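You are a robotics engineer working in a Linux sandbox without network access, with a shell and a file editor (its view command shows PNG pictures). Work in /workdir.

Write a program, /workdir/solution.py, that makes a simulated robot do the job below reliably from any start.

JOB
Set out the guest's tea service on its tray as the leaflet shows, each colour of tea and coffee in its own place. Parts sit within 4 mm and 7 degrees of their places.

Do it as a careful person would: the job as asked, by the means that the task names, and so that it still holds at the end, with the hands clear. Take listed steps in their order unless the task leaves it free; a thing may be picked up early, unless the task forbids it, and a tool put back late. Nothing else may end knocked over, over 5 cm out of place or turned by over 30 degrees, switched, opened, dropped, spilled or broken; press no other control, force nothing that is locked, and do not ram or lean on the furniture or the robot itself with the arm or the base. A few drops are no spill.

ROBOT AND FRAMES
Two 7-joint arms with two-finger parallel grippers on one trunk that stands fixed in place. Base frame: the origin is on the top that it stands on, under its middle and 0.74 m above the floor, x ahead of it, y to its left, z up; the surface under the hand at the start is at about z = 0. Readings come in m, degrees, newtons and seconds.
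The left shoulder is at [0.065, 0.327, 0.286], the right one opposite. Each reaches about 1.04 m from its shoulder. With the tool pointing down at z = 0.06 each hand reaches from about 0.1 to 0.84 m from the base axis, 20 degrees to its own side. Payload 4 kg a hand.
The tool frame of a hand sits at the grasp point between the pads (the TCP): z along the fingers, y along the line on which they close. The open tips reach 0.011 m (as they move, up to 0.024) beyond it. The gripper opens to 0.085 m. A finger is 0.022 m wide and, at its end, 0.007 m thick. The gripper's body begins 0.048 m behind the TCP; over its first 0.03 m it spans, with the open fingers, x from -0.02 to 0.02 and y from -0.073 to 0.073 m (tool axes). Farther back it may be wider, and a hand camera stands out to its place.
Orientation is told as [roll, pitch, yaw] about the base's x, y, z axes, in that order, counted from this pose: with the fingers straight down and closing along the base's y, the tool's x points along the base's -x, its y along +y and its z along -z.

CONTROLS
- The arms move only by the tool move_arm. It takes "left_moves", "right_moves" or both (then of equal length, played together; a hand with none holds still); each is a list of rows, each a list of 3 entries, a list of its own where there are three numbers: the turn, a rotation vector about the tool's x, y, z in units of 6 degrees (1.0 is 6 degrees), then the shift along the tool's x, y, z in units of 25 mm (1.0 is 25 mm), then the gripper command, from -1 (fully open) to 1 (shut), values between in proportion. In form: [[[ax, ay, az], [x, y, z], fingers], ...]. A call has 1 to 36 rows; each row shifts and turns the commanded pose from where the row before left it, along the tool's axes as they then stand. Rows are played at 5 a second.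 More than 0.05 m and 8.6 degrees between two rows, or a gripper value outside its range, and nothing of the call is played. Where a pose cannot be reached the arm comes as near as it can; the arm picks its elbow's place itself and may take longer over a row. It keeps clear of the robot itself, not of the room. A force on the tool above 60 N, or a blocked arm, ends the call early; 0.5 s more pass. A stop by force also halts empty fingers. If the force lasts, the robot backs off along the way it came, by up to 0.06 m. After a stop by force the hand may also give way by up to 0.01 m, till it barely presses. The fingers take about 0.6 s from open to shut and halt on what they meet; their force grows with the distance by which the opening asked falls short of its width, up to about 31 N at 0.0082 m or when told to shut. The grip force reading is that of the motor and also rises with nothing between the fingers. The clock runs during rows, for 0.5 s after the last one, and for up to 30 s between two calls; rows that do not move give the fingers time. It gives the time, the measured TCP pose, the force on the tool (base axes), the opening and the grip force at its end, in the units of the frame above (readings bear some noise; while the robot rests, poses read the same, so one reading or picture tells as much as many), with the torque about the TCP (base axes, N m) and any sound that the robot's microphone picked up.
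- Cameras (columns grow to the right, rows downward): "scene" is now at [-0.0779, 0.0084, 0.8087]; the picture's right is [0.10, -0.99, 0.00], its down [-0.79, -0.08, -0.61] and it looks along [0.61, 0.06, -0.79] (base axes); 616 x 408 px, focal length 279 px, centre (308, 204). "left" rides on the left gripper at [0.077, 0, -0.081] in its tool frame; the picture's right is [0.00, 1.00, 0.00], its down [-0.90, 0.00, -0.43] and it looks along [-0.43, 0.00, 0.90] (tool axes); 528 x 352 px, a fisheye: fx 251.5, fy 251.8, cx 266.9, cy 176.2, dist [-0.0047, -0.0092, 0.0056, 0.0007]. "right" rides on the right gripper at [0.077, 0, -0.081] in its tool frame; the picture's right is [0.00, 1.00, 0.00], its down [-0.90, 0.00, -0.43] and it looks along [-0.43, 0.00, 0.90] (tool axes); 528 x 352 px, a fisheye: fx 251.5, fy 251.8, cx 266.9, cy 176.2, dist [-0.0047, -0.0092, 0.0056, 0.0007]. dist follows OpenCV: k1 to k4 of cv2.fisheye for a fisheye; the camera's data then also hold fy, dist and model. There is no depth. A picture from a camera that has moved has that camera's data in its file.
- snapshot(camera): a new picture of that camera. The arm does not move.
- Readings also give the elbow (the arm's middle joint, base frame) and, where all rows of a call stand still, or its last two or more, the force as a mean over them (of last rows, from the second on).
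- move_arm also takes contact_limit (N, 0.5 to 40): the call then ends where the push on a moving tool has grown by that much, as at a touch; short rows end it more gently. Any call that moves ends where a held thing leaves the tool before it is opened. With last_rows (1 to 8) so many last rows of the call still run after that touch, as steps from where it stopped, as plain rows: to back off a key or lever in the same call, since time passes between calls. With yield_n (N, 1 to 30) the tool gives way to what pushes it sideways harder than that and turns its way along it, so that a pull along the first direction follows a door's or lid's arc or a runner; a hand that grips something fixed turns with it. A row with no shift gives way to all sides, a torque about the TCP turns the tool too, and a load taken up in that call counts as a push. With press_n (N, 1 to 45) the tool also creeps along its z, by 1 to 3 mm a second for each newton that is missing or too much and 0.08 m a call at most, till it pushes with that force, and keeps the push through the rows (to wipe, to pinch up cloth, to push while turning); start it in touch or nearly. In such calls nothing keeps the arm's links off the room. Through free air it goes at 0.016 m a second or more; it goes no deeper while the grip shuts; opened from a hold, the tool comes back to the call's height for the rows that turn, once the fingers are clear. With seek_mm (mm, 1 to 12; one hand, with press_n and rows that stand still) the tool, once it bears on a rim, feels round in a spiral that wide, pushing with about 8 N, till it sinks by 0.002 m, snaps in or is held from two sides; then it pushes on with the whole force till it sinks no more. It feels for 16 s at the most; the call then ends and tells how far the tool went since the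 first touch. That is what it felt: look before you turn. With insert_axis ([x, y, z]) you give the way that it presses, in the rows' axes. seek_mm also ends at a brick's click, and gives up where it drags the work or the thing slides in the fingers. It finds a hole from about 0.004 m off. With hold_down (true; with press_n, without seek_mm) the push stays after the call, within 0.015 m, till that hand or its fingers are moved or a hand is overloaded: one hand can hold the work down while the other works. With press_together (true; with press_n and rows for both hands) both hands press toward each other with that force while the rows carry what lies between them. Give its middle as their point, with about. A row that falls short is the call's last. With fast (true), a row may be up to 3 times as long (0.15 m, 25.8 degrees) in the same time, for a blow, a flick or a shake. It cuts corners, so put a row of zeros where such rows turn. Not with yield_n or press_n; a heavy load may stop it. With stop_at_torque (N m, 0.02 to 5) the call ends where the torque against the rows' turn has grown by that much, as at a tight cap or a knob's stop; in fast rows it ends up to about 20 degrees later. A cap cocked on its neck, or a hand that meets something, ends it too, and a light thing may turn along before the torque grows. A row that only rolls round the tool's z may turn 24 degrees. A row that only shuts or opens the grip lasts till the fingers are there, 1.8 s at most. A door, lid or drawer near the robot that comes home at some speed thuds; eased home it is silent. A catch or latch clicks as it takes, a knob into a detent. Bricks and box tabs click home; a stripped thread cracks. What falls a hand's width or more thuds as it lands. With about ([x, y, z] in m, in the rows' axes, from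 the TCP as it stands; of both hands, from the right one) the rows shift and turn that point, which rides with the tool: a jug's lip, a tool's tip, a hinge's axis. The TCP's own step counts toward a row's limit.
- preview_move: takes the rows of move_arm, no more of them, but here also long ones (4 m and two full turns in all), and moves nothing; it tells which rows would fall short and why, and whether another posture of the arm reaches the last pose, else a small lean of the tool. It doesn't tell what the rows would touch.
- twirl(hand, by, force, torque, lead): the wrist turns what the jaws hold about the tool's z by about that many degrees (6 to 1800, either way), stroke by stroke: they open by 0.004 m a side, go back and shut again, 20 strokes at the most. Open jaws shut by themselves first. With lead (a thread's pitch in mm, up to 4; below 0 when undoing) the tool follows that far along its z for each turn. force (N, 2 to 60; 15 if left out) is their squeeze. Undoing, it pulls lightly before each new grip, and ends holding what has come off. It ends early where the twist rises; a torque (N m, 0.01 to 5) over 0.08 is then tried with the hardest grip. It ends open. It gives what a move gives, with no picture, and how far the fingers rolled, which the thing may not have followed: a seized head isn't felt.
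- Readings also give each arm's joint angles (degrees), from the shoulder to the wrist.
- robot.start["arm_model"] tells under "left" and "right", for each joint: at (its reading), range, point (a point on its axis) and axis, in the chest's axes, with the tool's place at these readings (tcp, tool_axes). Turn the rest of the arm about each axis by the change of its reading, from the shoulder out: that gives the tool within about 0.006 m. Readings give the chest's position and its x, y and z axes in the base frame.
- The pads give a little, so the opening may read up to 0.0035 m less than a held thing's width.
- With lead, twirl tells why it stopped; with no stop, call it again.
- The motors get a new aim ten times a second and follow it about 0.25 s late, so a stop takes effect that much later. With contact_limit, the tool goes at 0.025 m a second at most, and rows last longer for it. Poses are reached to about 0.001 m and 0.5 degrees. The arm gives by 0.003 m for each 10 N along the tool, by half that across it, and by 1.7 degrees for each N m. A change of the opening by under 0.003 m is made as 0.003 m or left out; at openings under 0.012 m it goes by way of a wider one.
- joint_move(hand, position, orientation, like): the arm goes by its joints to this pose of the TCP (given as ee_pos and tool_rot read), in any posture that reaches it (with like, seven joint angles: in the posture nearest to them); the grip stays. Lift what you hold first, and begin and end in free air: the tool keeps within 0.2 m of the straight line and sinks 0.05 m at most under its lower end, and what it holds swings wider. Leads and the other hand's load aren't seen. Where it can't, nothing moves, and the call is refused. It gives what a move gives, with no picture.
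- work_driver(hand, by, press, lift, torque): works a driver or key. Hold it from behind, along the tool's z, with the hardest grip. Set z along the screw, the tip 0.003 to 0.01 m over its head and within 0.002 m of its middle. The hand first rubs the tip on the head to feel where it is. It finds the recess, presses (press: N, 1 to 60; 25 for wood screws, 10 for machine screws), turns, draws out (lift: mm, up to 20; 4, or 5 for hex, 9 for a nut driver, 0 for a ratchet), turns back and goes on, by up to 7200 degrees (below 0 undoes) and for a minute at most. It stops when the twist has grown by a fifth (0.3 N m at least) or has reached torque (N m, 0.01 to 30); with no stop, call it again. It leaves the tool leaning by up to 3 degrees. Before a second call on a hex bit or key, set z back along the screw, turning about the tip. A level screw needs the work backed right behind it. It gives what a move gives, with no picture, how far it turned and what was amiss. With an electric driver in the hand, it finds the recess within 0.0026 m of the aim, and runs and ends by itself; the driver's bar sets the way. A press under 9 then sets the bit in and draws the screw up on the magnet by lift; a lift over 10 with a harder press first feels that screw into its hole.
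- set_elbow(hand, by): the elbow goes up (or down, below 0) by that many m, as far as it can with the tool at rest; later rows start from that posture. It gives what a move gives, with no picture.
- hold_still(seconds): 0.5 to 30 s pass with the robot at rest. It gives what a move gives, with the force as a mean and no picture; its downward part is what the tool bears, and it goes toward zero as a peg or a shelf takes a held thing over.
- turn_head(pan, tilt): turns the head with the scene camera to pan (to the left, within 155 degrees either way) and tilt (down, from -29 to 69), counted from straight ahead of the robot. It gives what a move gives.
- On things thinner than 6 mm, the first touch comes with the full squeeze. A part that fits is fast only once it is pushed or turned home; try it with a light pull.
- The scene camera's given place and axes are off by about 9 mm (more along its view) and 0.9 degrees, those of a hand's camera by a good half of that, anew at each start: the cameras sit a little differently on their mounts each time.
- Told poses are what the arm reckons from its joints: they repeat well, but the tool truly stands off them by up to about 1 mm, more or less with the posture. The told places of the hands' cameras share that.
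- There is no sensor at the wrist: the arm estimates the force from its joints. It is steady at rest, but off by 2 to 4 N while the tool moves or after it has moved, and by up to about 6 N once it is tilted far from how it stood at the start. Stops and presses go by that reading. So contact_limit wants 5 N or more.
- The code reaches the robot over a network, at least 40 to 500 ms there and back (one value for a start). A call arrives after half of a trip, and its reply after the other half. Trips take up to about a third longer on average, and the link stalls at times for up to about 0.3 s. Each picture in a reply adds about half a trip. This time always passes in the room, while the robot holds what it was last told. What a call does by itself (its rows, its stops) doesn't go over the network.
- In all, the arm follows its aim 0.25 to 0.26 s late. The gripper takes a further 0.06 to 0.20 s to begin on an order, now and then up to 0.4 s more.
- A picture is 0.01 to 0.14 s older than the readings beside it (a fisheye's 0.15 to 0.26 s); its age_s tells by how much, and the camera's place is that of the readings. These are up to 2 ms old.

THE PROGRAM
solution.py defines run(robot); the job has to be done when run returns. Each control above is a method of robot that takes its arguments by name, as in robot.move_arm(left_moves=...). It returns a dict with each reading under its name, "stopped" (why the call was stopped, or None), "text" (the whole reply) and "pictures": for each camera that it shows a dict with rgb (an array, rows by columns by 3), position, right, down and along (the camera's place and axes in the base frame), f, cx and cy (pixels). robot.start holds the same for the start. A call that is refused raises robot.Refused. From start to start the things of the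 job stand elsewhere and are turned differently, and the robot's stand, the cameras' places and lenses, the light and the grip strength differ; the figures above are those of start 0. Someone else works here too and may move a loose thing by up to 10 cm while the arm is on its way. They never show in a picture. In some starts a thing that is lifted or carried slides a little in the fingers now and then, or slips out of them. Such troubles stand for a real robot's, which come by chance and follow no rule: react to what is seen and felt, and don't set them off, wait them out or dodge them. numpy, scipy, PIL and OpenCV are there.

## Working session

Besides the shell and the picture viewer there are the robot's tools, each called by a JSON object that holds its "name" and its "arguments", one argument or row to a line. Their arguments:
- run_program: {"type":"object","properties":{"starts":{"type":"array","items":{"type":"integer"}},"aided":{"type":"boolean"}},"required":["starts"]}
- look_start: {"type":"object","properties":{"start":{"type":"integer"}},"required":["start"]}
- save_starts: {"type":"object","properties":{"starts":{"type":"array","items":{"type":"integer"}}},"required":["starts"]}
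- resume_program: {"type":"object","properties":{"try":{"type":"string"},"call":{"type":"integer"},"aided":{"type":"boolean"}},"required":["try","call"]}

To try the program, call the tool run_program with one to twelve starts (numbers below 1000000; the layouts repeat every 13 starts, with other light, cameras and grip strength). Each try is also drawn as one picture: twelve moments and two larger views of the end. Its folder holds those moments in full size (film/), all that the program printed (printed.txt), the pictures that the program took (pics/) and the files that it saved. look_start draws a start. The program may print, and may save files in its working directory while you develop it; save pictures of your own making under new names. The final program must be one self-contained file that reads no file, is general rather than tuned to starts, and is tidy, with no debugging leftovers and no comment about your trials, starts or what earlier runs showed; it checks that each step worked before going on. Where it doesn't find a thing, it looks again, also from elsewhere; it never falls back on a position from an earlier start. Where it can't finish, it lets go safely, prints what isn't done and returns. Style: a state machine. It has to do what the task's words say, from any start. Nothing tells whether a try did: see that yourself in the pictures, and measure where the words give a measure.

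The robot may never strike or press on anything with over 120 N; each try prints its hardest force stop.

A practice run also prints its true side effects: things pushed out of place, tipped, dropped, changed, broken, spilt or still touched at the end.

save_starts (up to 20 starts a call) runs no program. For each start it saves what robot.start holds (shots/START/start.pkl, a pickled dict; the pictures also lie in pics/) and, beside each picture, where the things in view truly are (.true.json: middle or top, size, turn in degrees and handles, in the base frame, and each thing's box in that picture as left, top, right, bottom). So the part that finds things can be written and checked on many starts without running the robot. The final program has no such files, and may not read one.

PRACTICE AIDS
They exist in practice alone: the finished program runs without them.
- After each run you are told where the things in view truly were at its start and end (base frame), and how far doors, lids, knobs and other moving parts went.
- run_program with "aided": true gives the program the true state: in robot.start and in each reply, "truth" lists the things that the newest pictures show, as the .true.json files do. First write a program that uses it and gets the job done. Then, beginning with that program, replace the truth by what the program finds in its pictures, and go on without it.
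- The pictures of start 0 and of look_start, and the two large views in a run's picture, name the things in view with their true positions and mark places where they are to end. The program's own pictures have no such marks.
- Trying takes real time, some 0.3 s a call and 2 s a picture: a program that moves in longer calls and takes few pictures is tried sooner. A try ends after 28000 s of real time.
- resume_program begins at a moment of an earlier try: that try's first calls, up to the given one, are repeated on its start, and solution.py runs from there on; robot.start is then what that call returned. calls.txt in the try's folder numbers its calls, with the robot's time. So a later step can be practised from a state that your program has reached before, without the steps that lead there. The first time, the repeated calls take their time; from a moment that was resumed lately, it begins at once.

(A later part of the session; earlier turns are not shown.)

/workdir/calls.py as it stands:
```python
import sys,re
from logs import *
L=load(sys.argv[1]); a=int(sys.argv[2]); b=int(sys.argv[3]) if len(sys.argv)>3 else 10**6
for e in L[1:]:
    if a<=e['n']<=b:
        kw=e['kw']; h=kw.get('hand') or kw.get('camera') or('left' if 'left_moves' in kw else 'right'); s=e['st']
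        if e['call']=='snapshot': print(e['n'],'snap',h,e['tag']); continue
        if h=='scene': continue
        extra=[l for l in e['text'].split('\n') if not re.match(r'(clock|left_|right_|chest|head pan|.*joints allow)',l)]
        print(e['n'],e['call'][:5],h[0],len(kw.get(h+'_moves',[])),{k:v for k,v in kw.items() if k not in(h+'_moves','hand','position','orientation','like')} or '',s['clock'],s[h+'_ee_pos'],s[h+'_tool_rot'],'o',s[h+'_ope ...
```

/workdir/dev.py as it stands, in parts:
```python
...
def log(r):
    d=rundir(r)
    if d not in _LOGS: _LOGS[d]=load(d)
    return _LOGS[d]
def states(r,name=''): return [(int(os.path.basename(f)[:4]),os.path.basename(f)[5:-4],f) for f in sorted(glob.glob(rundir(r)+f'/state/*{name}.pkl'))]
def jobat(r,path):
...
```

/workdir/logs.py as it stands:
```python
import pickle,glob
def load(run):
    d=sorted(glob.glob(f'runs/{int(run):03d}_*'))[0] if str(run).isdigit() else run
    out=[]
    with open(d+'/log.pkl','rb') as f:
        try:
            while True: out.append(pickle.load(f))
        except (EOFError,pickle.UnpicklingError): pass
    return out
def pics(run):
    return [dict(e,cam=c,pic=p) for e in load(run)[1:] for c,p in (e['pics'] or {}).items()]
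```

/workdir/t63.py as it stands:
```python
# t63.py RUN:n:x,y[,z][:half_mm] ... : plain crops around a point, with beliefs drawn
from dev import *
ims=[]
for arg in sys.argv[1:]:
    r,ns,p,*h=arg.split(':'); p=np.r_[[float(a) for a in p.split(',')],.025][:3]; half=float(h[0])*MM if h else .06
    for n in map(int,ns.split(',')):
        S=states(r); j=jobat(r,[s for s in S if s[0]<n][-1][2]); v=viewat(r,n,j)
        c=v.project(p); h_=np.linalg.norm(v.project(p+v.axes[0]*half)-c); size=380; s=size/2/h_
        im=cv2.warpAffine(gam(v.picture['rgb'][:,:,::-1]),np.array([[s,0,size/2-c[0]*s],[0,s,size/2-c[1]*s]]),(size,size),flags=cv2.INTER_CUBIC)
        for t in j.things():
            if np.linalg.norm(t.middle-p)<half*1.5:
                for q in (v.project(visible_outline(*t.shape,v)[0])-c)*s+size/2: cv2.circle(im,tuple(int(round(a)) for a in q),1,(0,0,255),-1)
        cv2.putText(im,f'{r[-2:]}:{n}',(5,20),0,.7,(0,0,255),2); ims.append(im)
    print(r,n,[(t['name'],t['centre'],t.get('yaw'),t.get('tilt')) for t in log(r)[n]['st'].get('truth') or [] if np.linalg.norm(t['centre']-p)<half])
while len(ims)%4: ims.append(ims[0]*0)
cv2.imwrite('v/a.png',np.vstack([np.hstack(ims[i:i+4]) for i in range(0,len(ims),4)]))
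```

{"name": "run_program", "arguments": {
  "starts": [52,53,54,56,57,58,60,61],
  "aided": true
}}

```text
start 52: the program ran to its end; ended at 865 s after 342 calls; force stops 0; side effects: none; picture: runs/031_start52/film.png
truly, at the start (base frame, m): tea tray middle [0.53, 0.065, 0.017], turned 90.0 degrees; saucer middle [0.449, -0.299, 0.019], turned 93.0 degrees; coffee cup middle [0.694, -0.305, 0.037], turned -148.0 degrees; small water bottle middle [0.419, -0.179, 0.075], turned 93.0 degrees; saucer middle [0.575, -0.292, 0.019], turned 93.0 degrees; coffee cup middle [0.671, -0.188, 0.037], turned 93.0 degrees; small water bottle middle [0.518, -0.172, 0.075], turned 151.0 degrees; welcome card middle [0.584, -0.174, 0.052], turned 93.0 degrees; lower divider middle [0.42, 0.323, 0.025], turned 90.0 degrees; upper divider middle [0.48, 0.323, 0.029], turned 90.0 degrees; breakfast tea carton middle [0.548, 0.363, 0.034], turned 90.0 degrees; mint tea carton middle [0.464, 0.461, 0.034], turned -153.0 degrees; camomile tea carton middle [0.548, 0.291, 0.034], turned 90.0 degrees; berry tea carton middle [0.548, 0.435, 0.034], turned 90.0 degrees; coffee capsule middle [0.699, 0.491, 0.014], turned -117.0 degrees; coffee capsule middle [0.613, 0.363, 0.023], turned 90.0 degrees
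truly, at the end (base frame, m): tea tray middle [0.53, 0.065, 0.017], turned 90.0 degrees; saucer middle [0.598, -0.042, 0.021], turned 109.0 degrees; coffee cup middle [0.694, -0.305, 0.037], turned -148.0 degrees; small water bottle middle [0.456, 0.004, 0.073], turned 108.0 degrees; saucer middle [0.542, -0.067, 0.032], turned 130.0 degrees; coffee cup middle [0.671, -0.188, 0.037], turned 93.0 degrees; small water bottle middle [0.455, -0.064, 0.073], turned 151.0 degrees; welcome card middle [0.448, 0.076, 0.05], turned 90.0 degrees; lower divider middle [0.42, 0.323, 0.025], turned 90.0 degrees; upper divider middle [0.48, 0.323, 0.029], turned 90.0 degrees; breakfast tea carton middle [0.548, 0.363, 0.034], turned 90.0 degrees; mint tea carton middle [0.464, 0.461, 0.034], turned -153.0 degrees; camomile tea carton middle [0.548, 0.291, 0.034], turned 90.0 degrees; berry tea carton middle [0.548, 0.435, 0.034], turned 90.0 degrees; coffee capsule middle [0.699, 0.491, 0.014], turned -117.0 degrees; coffee capsule middle [0.613, 0.363, 0.023], turned 90.0 degrees
carry: real slip
EVENT saucer 115-148 ok
carry: let go at [ 0.586 -0.17   0.066]
EVENT saucer 149-227 ok
carry: let go at [ 0.5   -0.208  0.089]
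EVENT saucer 251-284 ok
carry: let go at [ 0.568 -0.013  0.105]
FAILED saucer at 335
EVENT saucer 285-335 FAILED
real s 863 cpu 105 calls 342 clock 864.5

start 53: the program ran to its end; ended at 641 s after 266 calls; force stops 0; side effects: none; picture: runs/031_start53/film.png
truly, at the start (base frame, m): tea tray middle [0.53, 0.365, 0.017], turned 90.0 degrees; saucer middle [0.448, 0.015, 0.019], turned 90.0 degrees; coffee cup middle [0.679, -0.079, 0.026], turned -30.0 degrees; small water bottle middle [0.245, 0.102, 0.066], turned -69.0 degrees; saucer middle [0.574, 0.015, 0.019], turned 90.0 degrees; coffee cup middle [0.723, 0.21, 0.028], turned 77.0 degrees; small water bottle middle [0.51, 0.137, 0.075], turned 90.0 degrees; welcome card middle [0.59, 0.132, 0.052], turned 90.0 degrees; lower divider middle [0.42, 0.623, 0.025], turned 90.0 degrees; upper divider middle [0.48, 0.623, 0.029], turned 90.0 degrees; breakfast tea carton middle [0.548, 0.663, 0.034], turned 90.0 degrees; mint tea carton middle [0.485, 0.711, 0.034], turned 117.0 degrees; camomile tea carton middle [0.551, 0.598, 0.034], turned 120.0 degrees; berry tea carton middle [0.467, 0.769, 0.034], turned -88.0 degrees; coffee capsule middle [0.712, 0.53, 0.014], turned -158.0 degrees; coffee capsule middle [0.613, 0.663, 0.023], turned 90.0 degrees
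truly, at the end (base frame, m): tea tray middle [0.53, 0.365, 0.017], turned 90.0 degrees; saucer middle [0.594, 0.256, 0.031], turned 110.0 degrees; coffee cup middle [0.679, -0.079, 0.026], turned -30.0 degrees; small water bottle middle [0.455, 0.304, 0.073], turned -24.0 degrees; saucer middle [0.596, 0.256, 0.017], turned 108.0 degrees; coffee cup middle [0.723, 0.21, 0.028], turned 77.0 degrees; small water bottle middle [0.456, 0.237, 0.073], turned 105.0 degrees; welcome card middle [0.45, 0.375, 0.05], turned 90.0 degrees; lower divider middle [0.42, 0.623, 0.025], turned 90.0 degrees; upper divider middle [0.48, 0.623, 0.029], turned 90.0 degrees; breakfast tea carton middle [0.548, 0.663, 0.034], turned 90.0 degrees; mint tea carton middle [0.485, 0.711, 0.034], turned 117.0 degrees; camomile tea carton middle [0.551, 0.598, 0.034], turned 120.0 degrees; berry tea carton middle [0.467, 0.769, 0.034], turned -88.0 degrees; coffee capsule middle [0.712, 0.53, 0.014], turned -158.0 degrees; coffee capsule middle [0.613, 0.663, 0.023], turned 90.0 degrees
carry: let go at [0.545 0.173 0.042]
EVENT saucer 116-150 ok
carry: let go at [0.577 0.051 0.05 ]
EVENT saucer 151-195 ok
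carry: let go at [0.576 0.308 0.05 ]
FAILED saucer at 259
EVENT saucer 209-259 FAILED
real s 729 cpu 114 calls 266 clock 641.0

start 54: the program ran to its end; ended at 709 s after 301 calls; force stops 0; side effects: none; picture: runs/031_start54/film.png
truly, at the start (base frame, m): tea tray middle [0.53, 0.315, 0.017], turned 90.0 degrees; saucer middle [0.448, -0.035, 0.019], turned 90.0 degrees; coffee cup middle [0.676, -0.047, 0.037], turned 90.0 degrees; small water bottle middle [0.252, 0.015, 0.066], turned -56.0 degrees; saucer middle [0.574, -0.035, 0.019], turned 90.0 degrees; coffee cup middle [0.706, 0.16, 0.028], turned -83.0 degrees; small water bottle middle [0.496, 0.086, 0.075], turned -4.0 degrees; welcome card middle [0.59, 0.082, 0.052], turned 90.0 degrees; lower divider middle [0.42, 0.573, 0.025], turned 90.0 degrees; upper divider middle [0.48, 0.573, 0.029], turned 90.0 degrees; breakfast tea carton middle [0.519, 0.592, 0.034], turned 18.0 degrees; mint tea carton middle [0.477, 0.668, 0.034], turned -174.0 degrees; camomile tea carton middle [0.547, 0.523, 0.034], turned 100.0 degrees; berry tea carton middle [0.548, 0.685, 0.034], turned 90.0 degrees; coffee capsule middle [0.712, 0.736, 0.019], turned -109.0 degrees; coffee capsule middle [0.613, 0.613, 0.023], turned 90.0 degrees
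truly, at the end (base frame, m): tea tray middle [0.53, 0.315, 0.017], turned 90.0 degrees; saucer middle [0.597, 0.207, 0.017], turned 111.0 degrees; coffee cup middle [0.676, -0.047, 0.037], turned 90.0 degrees; small water bottle middle [0.456, 0.253, 0.073], turned -11.0 degrees; saucer middle [0.59, 0.195, 0.032], turned 89.0 degrees; coffee cup middle [0.706, 0.16, 0.028], turned -83.0 degrees; small water bottle middle [0.455, 0.187, 0.073], turned 12.0 degrees; welcome card middle [0.45, 0.325, 0.05], turned 90.0 degrees; lower divider middle [0.42, 0.573, 0.025], turned 90.0 degrees; upper divider middle [0.48, 0.573, 0.029], turned 90.0 degrees; breakfast tea carton middle [0.519, 0.592, 0.034], turned 18.0 degrees; mint tea carton middle [0.477, 0.668, 0.034], turned -174.0 degrees; camomile tea carton middle [0.547, 0.523, 0.034], turned 100.0 degrees; berry tea carton middle [0.548, 0.685, 0.034], turned 90.0 degrees; coffee capsule middle [0.712, 0.736, 0.019], turned -109.0 degrees; coffee capsule middle [0.613, 0.613, 0.023], turned 90.0 degrees
carry: let go at [0.482 0.021 0.042]
EVENT saucer 114-150 ok
carry: let go at [0.591 0.2   0.049]
EVENT saucer 151-195 ok
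carry: let go at [0.579 0.041 0.05 ]
EVENT saucer 209-243 ok
carry: let go at [0.593 0.231 0.049]
FAILED saucer at 294
EVENT saucer 244-294 FAILED
real s 751 cpu 99 calls 301 clock 708.6

start 56: the program ran to its end; ended at 824 s after 335 calls; force stops 0; side effects: none; picture: runs/031_start56/film.png
truly, at the start (base frame, m): tea tray middle [0.53, 0.315, 0.017], turned 90.0 degrees; saucer middle [0.448, -0.035, 0.019], turned 90.0 degrees; coffee cup middle [0.711, -0.049, 0.037], turned -40.0 degrees; small water bottle middle [0.245, 0.027, 0.066], turned 96.0 degrees; saucer middle [0.574, -0.035, 0.019], turned 90.0 degrees; coffee cup middle [0.676, 0.063, 0.037], turned 90.0 degrees; small water bottle middle [0.51, 0.087, 0.075], turned 90.0 degrees; welcome card middle [0.59, 0.082, 0.052], turned 90.0 degrees; lower divider middle [0.42, 0.573, 0.025], turned 90.0 degrees; upper divider middle [0.48, 0.573, 0.029], turned 90.0 degrees; breakfast tea carton middle [0.548, 0.613, 0.034], turned 90.0 degrees; mint tea carton middle [0.477, 0.667, 0.034], turned -66.0 degrees; camomile tea carton middle [0.548, 0.541, 0.034], turned 90.0 degrees; berry tea carton middle [0.548, 0.685, 0.034], turned 90.0 degrees; coffee capsule middle [0.632, 0.736, 0.019], turned -176.0 degrees; coffee capsule middle [0.613, 0.613, 0.023], turned 90.0 degrees
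truly, at the end (base frame, m): tea tray middle [0.53, 0.315, 0.017], turned 90.0 degrees; saucer middle [0.597, 0.317, 0.017], turned 110.0 degrees; coffee cup middle [0.711, -0.049, 0.037], turned -40.0 degrees; small water bottle middle [0.456, 0.188, 0.073], turned 141.0 degrees; saucer middle [0.596, 0.207, 0.017], turned 118.0 degrees; coffee cup middle [0.676, 0.063, 0.037], turned 90.0 degrees; small water bottle middle [0.456, 0.254, 0.073], turned 104.0 degrees; welcome card middle [0.45, 0.326, 0.05], turned 90.0 degrees; lower divider middle [0.42, 0.573, 0.025], turned 90.0 degrees; upper divider middle [0.48, 0.573, 0.029], turned 90.0 degrees; breakfast tea carton middle [0.548, 0.613, 0.034], turned 90.0 degrees; mint tea carton middle [0.477, 0.667, 0.034], turned -66.0 degrees; camomile tea carton middle [0.548, 0.541, 0.034], turned 90.0 degrees; berry tea carton middle [0.548, 0.685, 0.034], turned 90.0 degrees; coffee capsule middle [0.632, 0.736, 0.019], turned -176.0 degrees; coffee capsule middle [0.613, 0.613, 0.023], turned 90.0 degrees
carry: let go at [0.544 0.124 0.041]
EVENT saucer 115-151 ok
carry: let go at [0.596 0.206 0.065]
EVENT saucer 152-196 ok
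carry: let go at [0.545 0.159 0.05 ]
EVENT saucer 210-244 ok
carry: let go at [0.596 0.317 0.058]
EVENT saucer 245-279 ok
carry: let go at [0.596 0.317 0.049]
EVENT saucer 280-314 ok
carry: let go at [0.596 0.317 0.024]
EVENT saucer 315-327 ok
real s 826 cpu 95 calls 334 clock 823.7

start 57: the program ran to its end; ended at 1398 s after 627 calls; force stops 0; side effects: none; picture: runs/031_start57/film.png
truly, at the start (base frame, m): tea tray middle [0.53, 0.315, 0.017], turned 90.0 degrees; saucer middle [0.448, -0.035, 0.019], turned 90.0 degrees; coffee cup middle [0.733, -0.041, 0.028], turned -81.0 degrees; small water bottle middle [0.425, 0.087, 0.075], turned 90.0 degrees; saucer middle [0.574, -0.035, 0.019], turned 90.0 degrees; coffee cup middle [0.676, 0.063, 0.037], turned 90.0 degrees; small water bottle middle [0.515, 0.098, 0.075], turned 137.0 degrees; welcome card middle [0.59, 0.082, 0.052], turned 90.0 degrees; lower divider middle [0.42, 0.573, 0.025], turned 90.0 degrees; upper divider middle [0.48, 0.573, 0.029], turned 90.0 degrees; breakfast tea carton middle [0.548, 0.613, 0.034], turned 90.0 degrees; mint tea carton middle [0.458, 0.708, 0.034], turned -141.0 degrees; camomile tea carton middle [0.548, 0.541, 0.034], turned 90.0 degrees; berry tea carton middle [0.524, 0.702, 0.034], turned 59.0 degrees; coffee capsule middle [0.711, 0.405, 0.014], turned 115.0 degrees; coffee capsule middle [0.613, 0.613, 0.023], turned 90.0 degrees
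truly, at the end (base frame, m): tea tray middle [0.53, 0.315, 0.017], turned 90.0 degrees; saucer middle [0.597, 0.208, 0.017], turned 121.0 degrees; coffee cup middle [0.733, -0.041, 0.028], turned -81.0 degrees; small water bottle middle [0.455, 0.186, 0.073], turned 105.0 degrees; saucer middle [0.595, 0.319, 0.017], turned 148.0 degrees; coffee cup middle [0.676, 0.063, 0.037], turned 90.0 degrees; small water bottle middle [0.455, 0.253, 0.073], turned 151.0 degrees; welcome card middle [0.45, 0.325, 0.05], turned 90.0 degrees; lower divider middle [0.42, 0.573, 0.025], turned 90.0 degrees; upper divider middle [0.48, 0.573, 0.029], turned 90.0 degrees; breakfast tea carton middle [0.548, 0.613, 0.034], turned 90.0 degrees; mint tea carton middle [0.458, 0.708, 0.034], turned -141.0 degrees; camomile tea carton middle [0.548, 0.541, 0.034], turned 90.0 degrees; berry tea carton middle [0.524, 0.702, 0.034], turned 59.0 degrees; coffee capsule middle [0.711, 0.405, 0.014], turned 115.0 degrees; coffee capsule middle [0.613, 0.613, 0.023], turned 90.0 degrees
carry: let go at [0.505 0.061 0.042]
EVENT saucer 118-154 ok
carry: let go at [0.593 0.186 0.066]
seat: the saucer does not go in
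seat: the saucer does not go in
seat: the saucer does not go in
EVENT saucer 155-476 ok
carry: let go at [0.59  0.192 0.052]
EVENT saucer 505-539 ok
carry: the left hand fell short: stopped in row 4 (left hand): the held thing left the tool; the commanded pose is now the measured one
carry: let go at [0.595 0.317 0.048]
EVENT saucer 573-607 ok
carry: let go at [0.595 0.317 0.025]
EVENT saucer 608-620 ok
real s 1442 cpu 150 calls 627 clock 1397.6

start 58: the program ran to its end; ended at 845 s after 348 calls; force stops 0; side effects: none; picture: runs/031_start58/film.png
truly, at the start (base frame, m): tea tray middle [0.53, 0.465, 0.017], turned 90.0 degrees; saucer middle [0.448, 0.115, 0.019], turned 90.0 degrees; coffee cup middle [0.728, 0.103, 0.028], turned 133.0 degrees; small water bottle middle [0.425, 0.237, 0.075], turned 90.0 degrees; saucer middle [0.574, 0.115, 0.019], turned 90.0 degrees; coffee cup middle [0.719, 0.355, 0.028], turned -72.0 degrees; small water bottle middle [0.541, 0.238, 0.075], turned -151.0 degrees; welcome card middle [0.59, 0.232, 0.052], turned 90.0 degrees; lower divider middle [0.42, 0.723, 0.025], turned 90.0 degrees; upper divider middle [0.48, 0.723, 0.029], turned 90.0 degrees; breakfast tea carton middle [0.539, 0.756, 0.034], turned -82.0 degrees; mint tea carton middle [0.456, 0.846, 0.034], turned -44.0 degrees; camomile tea carton middle [0.518, 0.688, 0.034], turned 99.0 degrees; berry tea carton middle [0.53, 0.855, 0.034], turned 7.0 degrees; coffee capsule middle [0.715, 0.547, 0.014], turned 56.0 degrees; coffee capsule middle [0.613, 0.763, 0.023], turned 90.0 degrees
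truly, at the end (base frame, m): tea tray middle [0.53, 0.465, 0.017], turned 90.0 degrees; saucer middle [0.586, 0.358, 0.031], turned 122.0 degrees; coffee cup middle [0.728, 0.103, 0.028], turned 133.0 degrees; small water bottle middle [0.456, 0.338, 0.073], turned 104.0 degrees; saucer middle [0.596, 0.358, 0.017], turned 106.0 degrees; coffee cup middle [0.719, 0.355, 0.028], turned -72.0 degrees; small water bottle middle [0.456, 0.402, 0.073], turned -136.0 degrees; welcome card middle [0.45, 0.476, 0.05], turned 90.0 degrees; lower divider middle [0.42, 0.723, 0.025], turned 90.0 degrees; upper divider middle [0.48, 0.723, 0.029], turned 90.0 degrees; breakfast tea carton middle [0.539, 0.756, 0.034], turned -82.0 degrees; mint tea carton middle [0.456, 0.846, 0.034], turned -44.0 degrees; camomile tea carton middle [0.518, 0.688, 0.034], turned 99.0 degrees; berry tea carton middle [0.53, 0.855, 0.034], turned 7.0 degrees; coffee capsule middle [0.715, 0.547, 0.014], turned 56.0 degrees; coffee capsule middle [0.613, 0.763, 0.023], turned 90.0 degrees
carry: let go at [0.521 0.235 0.041]
EVENT saucer 115-159 ok
carry: let go at [0.577 0.326 0.042]
EVENT saucer 160-260 ok
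carry: let go at [0.581 0.406 0.05 ]
FAILED saucer at 341
EVENT saucer 290-341 FAILED
real s 880 cpu 107 calls 348 clock 844.9

start 60: the program ran to its end; ended at 963 s after 377 calls; force stops 0; side effects: none; picture: runs/031_start60/film.png
truly, at the start (base frame, m): tea tray middle [0.523, 0.452, 0.017], turned 90.0 degrees; saucer middle [0.453, 0.087, 0.019], turned 89.0 degrees; coffee cup middle [0.694, 0.069, 0.037], turned -113.0 degrees; small water bottle middle [0.409, 0.187, 0.075], turned 88.0 degrees; saucer middle [0.579, 0.086, 0.019], turned 89.0 degrees; coffee cup middle [0.705, 0.177, 0.037], turned 77.0 degrees; small water bottle middle [0.516, 0.208, 0.075], turned 89.0 degrees; welcome card middle [0.596, 0.202, 0.052], turned 89.0 degrees; lower divider middle [0.423, 0.708, 0.025], turned 90.0 degrees; upper divider middle [0.483, 0.708, 0.029], turned 90.0 degrees; breakfast tea carton middle [0.551, 0.748, 0.034], turned 90.0 degrees; mint tea carton middle [0.468, 0.82, 0.034], turned 90.0 degrees; camomile tea carton middle [0.527, 0.686, 0.034], turned 174.0 degrees; berry tea carton middle [0.558, 0.854, 0.034], turned -140.0 degrees; coffee capsule middle [0.726, 0.709, 0.019], turned -142.0 degrees; coffee capsule middle [0.616, 0.748, 0.023], turned 90.0 degrees
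truly, at the end (base frame, m): tea tray middle [0.524, 0.452, 0.017], turned 90.0 degrees; saucer middle [0.597, 0.344, 0.031], turned 111.0 degrees; coffee cup middle [0.694, 0.069, 0.037], turned -113.0 degrees; small water bottle middle [0.45, 0.389, 0.073], turned 119.0 degrees; saucer middle [0.591, 0.344, 0.017], turned 111.0 degrees; coffee cup middle [0.705, 0.177, 0.037], turned 77.0 degrees; small water bottle middle [0.45, 0.323, 0.073], turned 105.0 degrees; welcome card middle [0.441, 0.461, 0.05], turned 90.0 degrees; lower divider middle [0.423, 0.708, 0.025], turned 90.0 degrees; upper divider middle [0.483, 0.708, 0.029], turned 90.0 degrees; breakfast tea carton middle [0.551, 0.748, 0.034], turned 90.0 degrees; mint tea carton middle [0.468, 0.82, 0.034], turned 90.0 degrees; camomile tea carton middle [0.527, 0.686, 0.034], turned 174.0 degrees; berry tea carton middle [0.558, 0.854, 0.034], turned -140.0 degrees; coffee capsule middle [0.726, 0.709, 0.019], turned -142.0 degrees; coffee capsule middle [0.616, 0.748, 0.023], turned 90.0 degrees
carry: let go at [0.49  0.158 0.034]
EVENT saucer 114-148 ok
carry: let go at [0.552 0.271 0.05 ]
EVENT saucer 149-203 ok
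carry: let go at [0.547 0.314 0.05 ]
EVENT saucer 217-251 ok
carry: real slip
EVENT saucer 252-285 ok
carry: real slip
EVENT saucer 286-319 ok
carry: let go at [0.573 0.397 0.045]
FAILED saucer at 370
EVENT saucer 320-370 FAILED
real s 955 cpu 128 calls 377 clock 962.5

start 61: the program ran to its end; ended at 837 s after 328 calls; force stops 0; side effects: none; picture: runs/031_start61/film.png
truly, at the start (base frame, m): tea tray middle [0.53, 0.465, 0.017], turned 90.0 degrees; saucer middle [0.448, 0.115, 0.019], turned 90.0 degrees; coffee cup middle [0.721, 0.333, 0.028], turned 84.0 degrees; small water bottle middle [0.425, 0.237, 0.075], turned 90.0 degrees; saucer middle [0.574, 0.115, 0.019], turned 90.0 degrees; coffee cup middle [0.69, 0.083, 0.037], turned 77.0 degrees; small water bottle middle [0.492, 0.254, 0.075], turned 96.0 degrees; welcome card middle [0.59, 0.232, 0.052], turned 90.0 degrees; lower divider middle [0.42, 0.73, 0.025], turned 90.0 degrees; upper divider middle [0.48, 0.73, 0.029], turned 90.0 degrees; breakfast tea carton middle [0.548, 0.769, 0.034], turned 90.0 degrees; mint tea carton middle [0.466, 0.842, 0.034], turned 90.0 degrees; camomile tea carton middle [0.548, 0.697, 0.034], turned 90.0 degrees; berry tea carton middle [0.549, 0.841, 0.034], turned 90.0 degrees; coffee capsule middle [0.721, 0.788, 0.02], turned -140.0 degrees; coffee capsule middle [0.613, 0.769, 0.023], turned 90.0 degrees
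truly, at the end (base frame, m): tea tray middle [0.53, 0.465, 0.017], turned 90.0 degrees; saucer middle [0.597, 0.355, 0.017], turned 117.0 degrees; coffee cup middle [0.721, 0.333, 0.028], turned 84.0 degrees; small water bottle middle [0.455, 0.336, 0.073], turned 105.0 degrees; saucer middle [0.597, 0.467, 0.017], turned 86.0 degrees; coffee cup middle [0.69, 0.083, 0.037], turned 77.0 degrees; small water bottle middle [0.456, 0.403, 0.073], turned 111.0 degrees; welcome card middle [0.45, 0.475, 0.05], turned 90.0 degrees; lower divider middle [0.42, 0.73, 0.025], turned 90.0 degrees; upper divider middle [0.48, 0.73, 0.029], turned 90.0 degrees; breakfast tea carton middle [0.548, 0.769, 0.034], turned 90.0 degrees; mint tea carton middle [0.466, 0.842, 0.034], turned 90.0 degrees; camomile tea carton middle [0.548, 0.697, 0.034], turned 90.0 degrees; berry tea carton middle [0.549, 0.841, 0.034], turned 90.0 degrees; coffee capsule middle [0.721, 0.788, 0.02], turned -140.0 degrees; coffee capsule middle [0.613, 0.769, 0.023], turned 90.0 degrees
carry: let go at [0.597 0.357 0.029]
EVENT saucer 114-126 ok
carry: let go at [0.585 0.298 0.05 ]
EVENT saucer 139-207 ok
carry: let go at [0.515 0.268 0.13 ]
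EVENT saucer 208-241 ok
carry: let go at [0.576 0.42  0.138]
EVENT saucer 242-275 ok
carry: let go at [0.596 0.467 0.042]
EVENT saucer 276-320 ok
real s 834 cpu 91 calls 328 clock 837.1
```

```bash
cd /workdir && cat t62.py; python3 t62.py 031_start57 155 250 saucer | cut -c1-200 | head -40
```

```text
# t62.py RUN a b word : belief vs truth of the handled part at each state
from dev import *
r,a,b,word=sys.argv[1],int(sys.argv[2]),int(sys.argv[3]),sys.argv[4]
L=log(r); last=None
def tr(n,mid):
    for m in range(n,max(n-14,0),-1):
        c=[t for t in L[m]['st'].get('truth') or [] if word in t['name']]
        c=[t for t in c if np.linalg.norm(np.array(t['centre'])-mid)<.12]
        if c:
            t=min(c,key=lambda t:np.linalg.norm(np.array(t['centre'])-mid)); return f"T {t['centre']} yaw {t.get('yaw')} tilt {t.get('tilt')}"
    return ''
for n,name,f in states(r):
    if not a<=n<=b or name not in('approach','choose','grasp','aim','detour','release'): continue
    j=jobat(r,f)
    th=[t for t in j.loose if word in t.kind.name]
    if not th: continue
    t=j.plan.thing if j.plan and j.plan.thing in th else th[0]
    s=f"{t.middle.round(3)} z{t.pose.R[:,2].round(2)} yaw{t.pose.yaw:.0f}"
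    if name=='approach': p=j.plan; s+=f" | {p.arm.side} c{p.cost:.1f} tool z{(t.pose@p.grip).R[:,2].round(2)} goal {p.goal(t.kind.solid.middle).round(3)} z{p.goal.R[:,2].round(2)} {'PLACE' if p.place else ''}"
    elif name in('aim','release'): s=f"held {(j.arm.pose@j.held)(t.kind.solid.middle).round(3)} z{(j.arm.pose@j.held).R[:,2].round(2)} "+tr(n,j.arm.pose.p)
    else: s+=' '+tr(n,t.middle)
    if s!=last: print(n,name,s)
    last=s
159 choose [0.486 0.025 0.019] z[0. 0. 1.] yaw-0 T [0.487, 0.025, 0.019] yaw 95.0 tilt 0
177 approach [0.485 0.027 0.019] z[0. 0. 1.] yaw39 | left c1.2 tool z[-0. -0. -1.] goal [0.595 0.207 0.017] z[0. 0. 1.] PLACE
177 choose [0.485 0.027 0.019] z[0. 0. 1.] yaw39 T [0.487, 0.025, 0.019] yaw 95.0 tilt 0
184 grasp [0.486 0.027 0.019] z[ 0. -0.  1.] yaw39 T [0.487, 0.025, 0.019] yaw 95.0 tilt 0
191 aim held [0.595 0.208 0.035] z[-0. -0.  1.] T [0.597, 0.207, 0.036] yaw 116.0 tilt 1
195 aim held [0.595 0.206 0.035] z[-0.  0.  1.] T [0.596, 0.206, 0.034] yaw 116.0 tilt 2
199 aim held [0.593 0.207 0.035] z[0. 0. 1.] T [0.594, 0.207, 0.034] yaw 116.0 tilt 1
203 aim held [0.596 0.207 0.035] z[-0.  0.  1.] T [0.597, 0.206, 0.034] yaw 116.0 tilt 1
207 aim held [0.595 0.206 0.035] z[-0.  0.  1.] T [0.595, 0.206, 0.034] yaw 116.0 tilt 2
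211 aim held [0.596 0.208 0.035] z[0. 0. 1.] T [0.596, 0.207, 0.034] yaw 115.0 tilt 1
215 aim held [0.594 0.207 0.035] z[-0.01  0.    1.  ] T [0.594, 0.206, 0.033] yaw 116.0 tilt 2
219 aim held [0.595 0.206 0.035] z[0. 0. 1.] T [0.596, 0.205, 0.034] yaw 116.0 tilt 1
223 aim held [0.594 0.207 0.035] z[0. 0. 1.] T [0.594, 0.206, 0.034] yaw 116.0 tilt 1
227 aim held [0.594 0.208 0.035] z[0. 0. 1.] T [0.595, 0.208, 0.034] yaw 116.0 tilt 1
231 aim held [0.595 0.205 0.035] z[-0.  0.  1.] T [0.595, 0.205, 0.034] yaw 116.0 tilt 2
235 aim held [0.596 0.206 0.035] z[-0.  0.  1.] T [0.597, 0.205, 0.033] yaw 116.0 tilt 2
239 aim held [0.593 0.208 0.035] z[-0.  0.  1.] T [0.594, 0.207, 0.033] yaw 116.0 tilt 2
245 aim held [0.486 0.026 0.039] z[0.01 0.   1.  ] T [0.486, 0.025, 0.037] yaw 94.0 tilt 2
249 release held [0.487 0.026 0.021] z[0.02 0.01 1.  ] T [0.487, 0.024, 0.019] yaw 94.0 tilt 1
```

```bash
cd /workdir && python3 t62.py 031_start58 160 262 saucer | cut -c1-200 | grep -v -E "^\S+ (choose|carry|aim|release|grasp)" | head -30; echo;  python3 t62.py 031_start52 149 230 saucer | cut -c1-200 | grep -v -E "^\S+ (choose|carry|aim|release|grasp)"| head -20; echo; python3 t62.py 031_start61 139 210 saucer | cut -c1-200 | grep -v -E "^\S+ (choose|carry|aim|release|grasp)"| head -20
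```

```text
172 approach [0.574 0.115 0.019] z[-0.  0.  1.] yaw116 | left c1.2 tool z[ 0. -0. -1.] goal [0.596 0.357 0.017] z[-0.  0.  1.] PLACE
205 approach [0.598 0.359 0.023] z[0.11 0.15 0.98] yaw134 | left c0.2 tool z[-0.11 -0.15 -0.98] goal [0.602 0.11  0.019] z[-0.  0.  1.] 
238 approach [0.602 0.109 0.019] z[0. 0. 1.] yaw-13 | left c1.2 tool z[-0. -0. -1.] goal [0.596 0.357 0.017] z[-0.  0.  1.] PLACE
260 approach [0.55  0.276 0.023] z[ 0.   -0.1   0.99] yaw0 | left c1.4 tool z[-0.    0.1  -0.99] goal [0.596 0.467 0.017] z[-0. -0.  1.] PLACE

171 approach [ 0.45  -0.299  0.019] z[ 0. -0.  1.] yaw0 | right c1.2 tool z[-0.  0. -1.] goal [ 0.596 -0.043  0.017] z[0. 0. 1.] PLACE
204 approach [ 0.57  -0.215  0.027] z[-0.09 -0.2   0.98] yaw-101 | right c0.3 tool z[ 0.09  0.2  -0.98] goal [ 0.488 -0.242  0.019] z[0. 0. 1.] 

161 approach [0.562 0.235 0.026] z[-0.21 -0.    0.98] yaw-0 | left c0.2 tool z[ 0.21  0.   -0.98] goal [0.485 0.194 0.019] z[ 0. -0.  1.] 
195 approach [0.484 0.194 0.019] z[0. 0. 1.] yaw154 | left c1.2 tool z[-0. -0. -1.] goal [0.596 0.467 0.017] z[-0. -0.  1.] PLACE
```

```bash
cd /workdir && python3 calls.py runs/031_start57 184 198 | cut -c1-125; python3 - <<'E'
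from dev import *
r='031_start57'
for n in (195,199):
    j=jobat(r,[s for s in states(r,'seat') if s[0]>=n-3][0][2]); print(j.target.p,(j.plan.goal@j.plan.grip).p,j.plan.goal.p,j.tray.p,j.held.p)
print([(t['name'],t['centre']) for t in log(r)[192]['st']['truth'] if np.linalg.norm(np.array(t['centre'])-[.595,.207,.02])<.16])
E
python3 t63.py 031_start57:192,196,177,175:0.595,0.207,0.017:80
```

```text
184 move_ l 2  455.0 [0.5175, 0.0408, 0.0819] [0.1, -0.1, 113.4] o 0.048 0.0 F [-0.1, -0.5, -1.8]   
185 move_ l 11 {'contact_limit': 6.0} 457.9 [0.5178, 0.0408, 0.0451] [0.1, -0.1, 113.4] o 0.048 0.0 F [0.4, 0.9, 0.0]   
186 snap left grasp:saucer
187 move_ l 10 {'contact_limit': 5.0} 460.9 [0.5176, 0.0409, 0.0389] [0.2, -0.1, 113.4] o 0.048 0.3 F [0.0, 2.2, 1.7]   
188 move_ l 2  461.9 [0.5176, 0.0409, 0.0396] [0.1, -0.1, 113.4] o 0.048 0.1 F [0.0, 1.9, -0.4]   
189 move_ l 3  463.4 [0.5184, 0.0402, 0.0411] [0.2, 0.0, 113.5] o 0.034 28.0 F [0.7, 1.6, 2.0]   
190 move_ l 4  464.9 [0.518, 0.0406, 0.0518] [-0.2, -0.1, 113.5] o 0.0336 32.3 F [-0.2, 0.2, -1.2]   
191 move_ l 28  471.2 [0.62, 0.2317, 0.0591] [-0.1, 0.0, 135.1] o 0.0336 33.1 F [-1.2, 0.7, -1.7]   
192 snap left aim:saucer
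193 move_ l 2  473.0 [0.6187, 0.2318, 0.0574] [0.2, 1.0, 135.1] o 0.0336 32.5 F [-0.8, 0.6, -0.8]   
194 move_ l 20 {'contact_limit': 6.0} 475.5 [0.6197, 0.2328, 0.052] [0.5, 1.2, 135.0] o 0.0336 32.9 F [0.4, 0.8, -1.1]  stopp
195 move_ l 3  476.8 [0.6186, 0.2306, 0.0568] [0.1, 1.3, 135.0] o 0.0336 32.9 F [-0.7, 0.3, -2.2]   
196 snap left aim:saucer
197 move_ l 2  478.7 [0.6173, 0.2312, 0.0573] [0.0, 0.9, 135.0] o 0.0336 33.0 F [-0.3, 0.1, -0.7]   
198 move_ l 20 {'contact_limit': 6.0} 481.2 [0.6188, 0.2318, 0.0521] [0.3, 1.0, 134.8] o 0.0336 32.9 F [0.3, 0.9, -0.3]  stop
[0.6191 0.2317 0.0387] [0.6195 0.2317 0.04  ] [0.5951 0.2073 0.007 ] [ 0.5291  0.3153 -0.    ] [-0.0003  0.0342  0.0317]
[0.6184 0.2322 0.0387] [0.6194 0.2318 0.04  ] [0.595  0.2074 0.007 ] [ 0.529   0.3154 -0.    ] [-0.0002  0.0341  0.0317]
[('tea tray', [0.53, 0.315, 0.017]), ('saucer', [0.597, 0.207, 0.036]), ('small water bottle', [0.455, 0.186, 0.073]), ('saucer', [0.588, 0.143, 0.033]), ('small water bottle', [0.455, 0.253, 0.073])]
031_start57 175 [('saucer', [0.587, 0.137, 0.023], 110.0, 8)]
```

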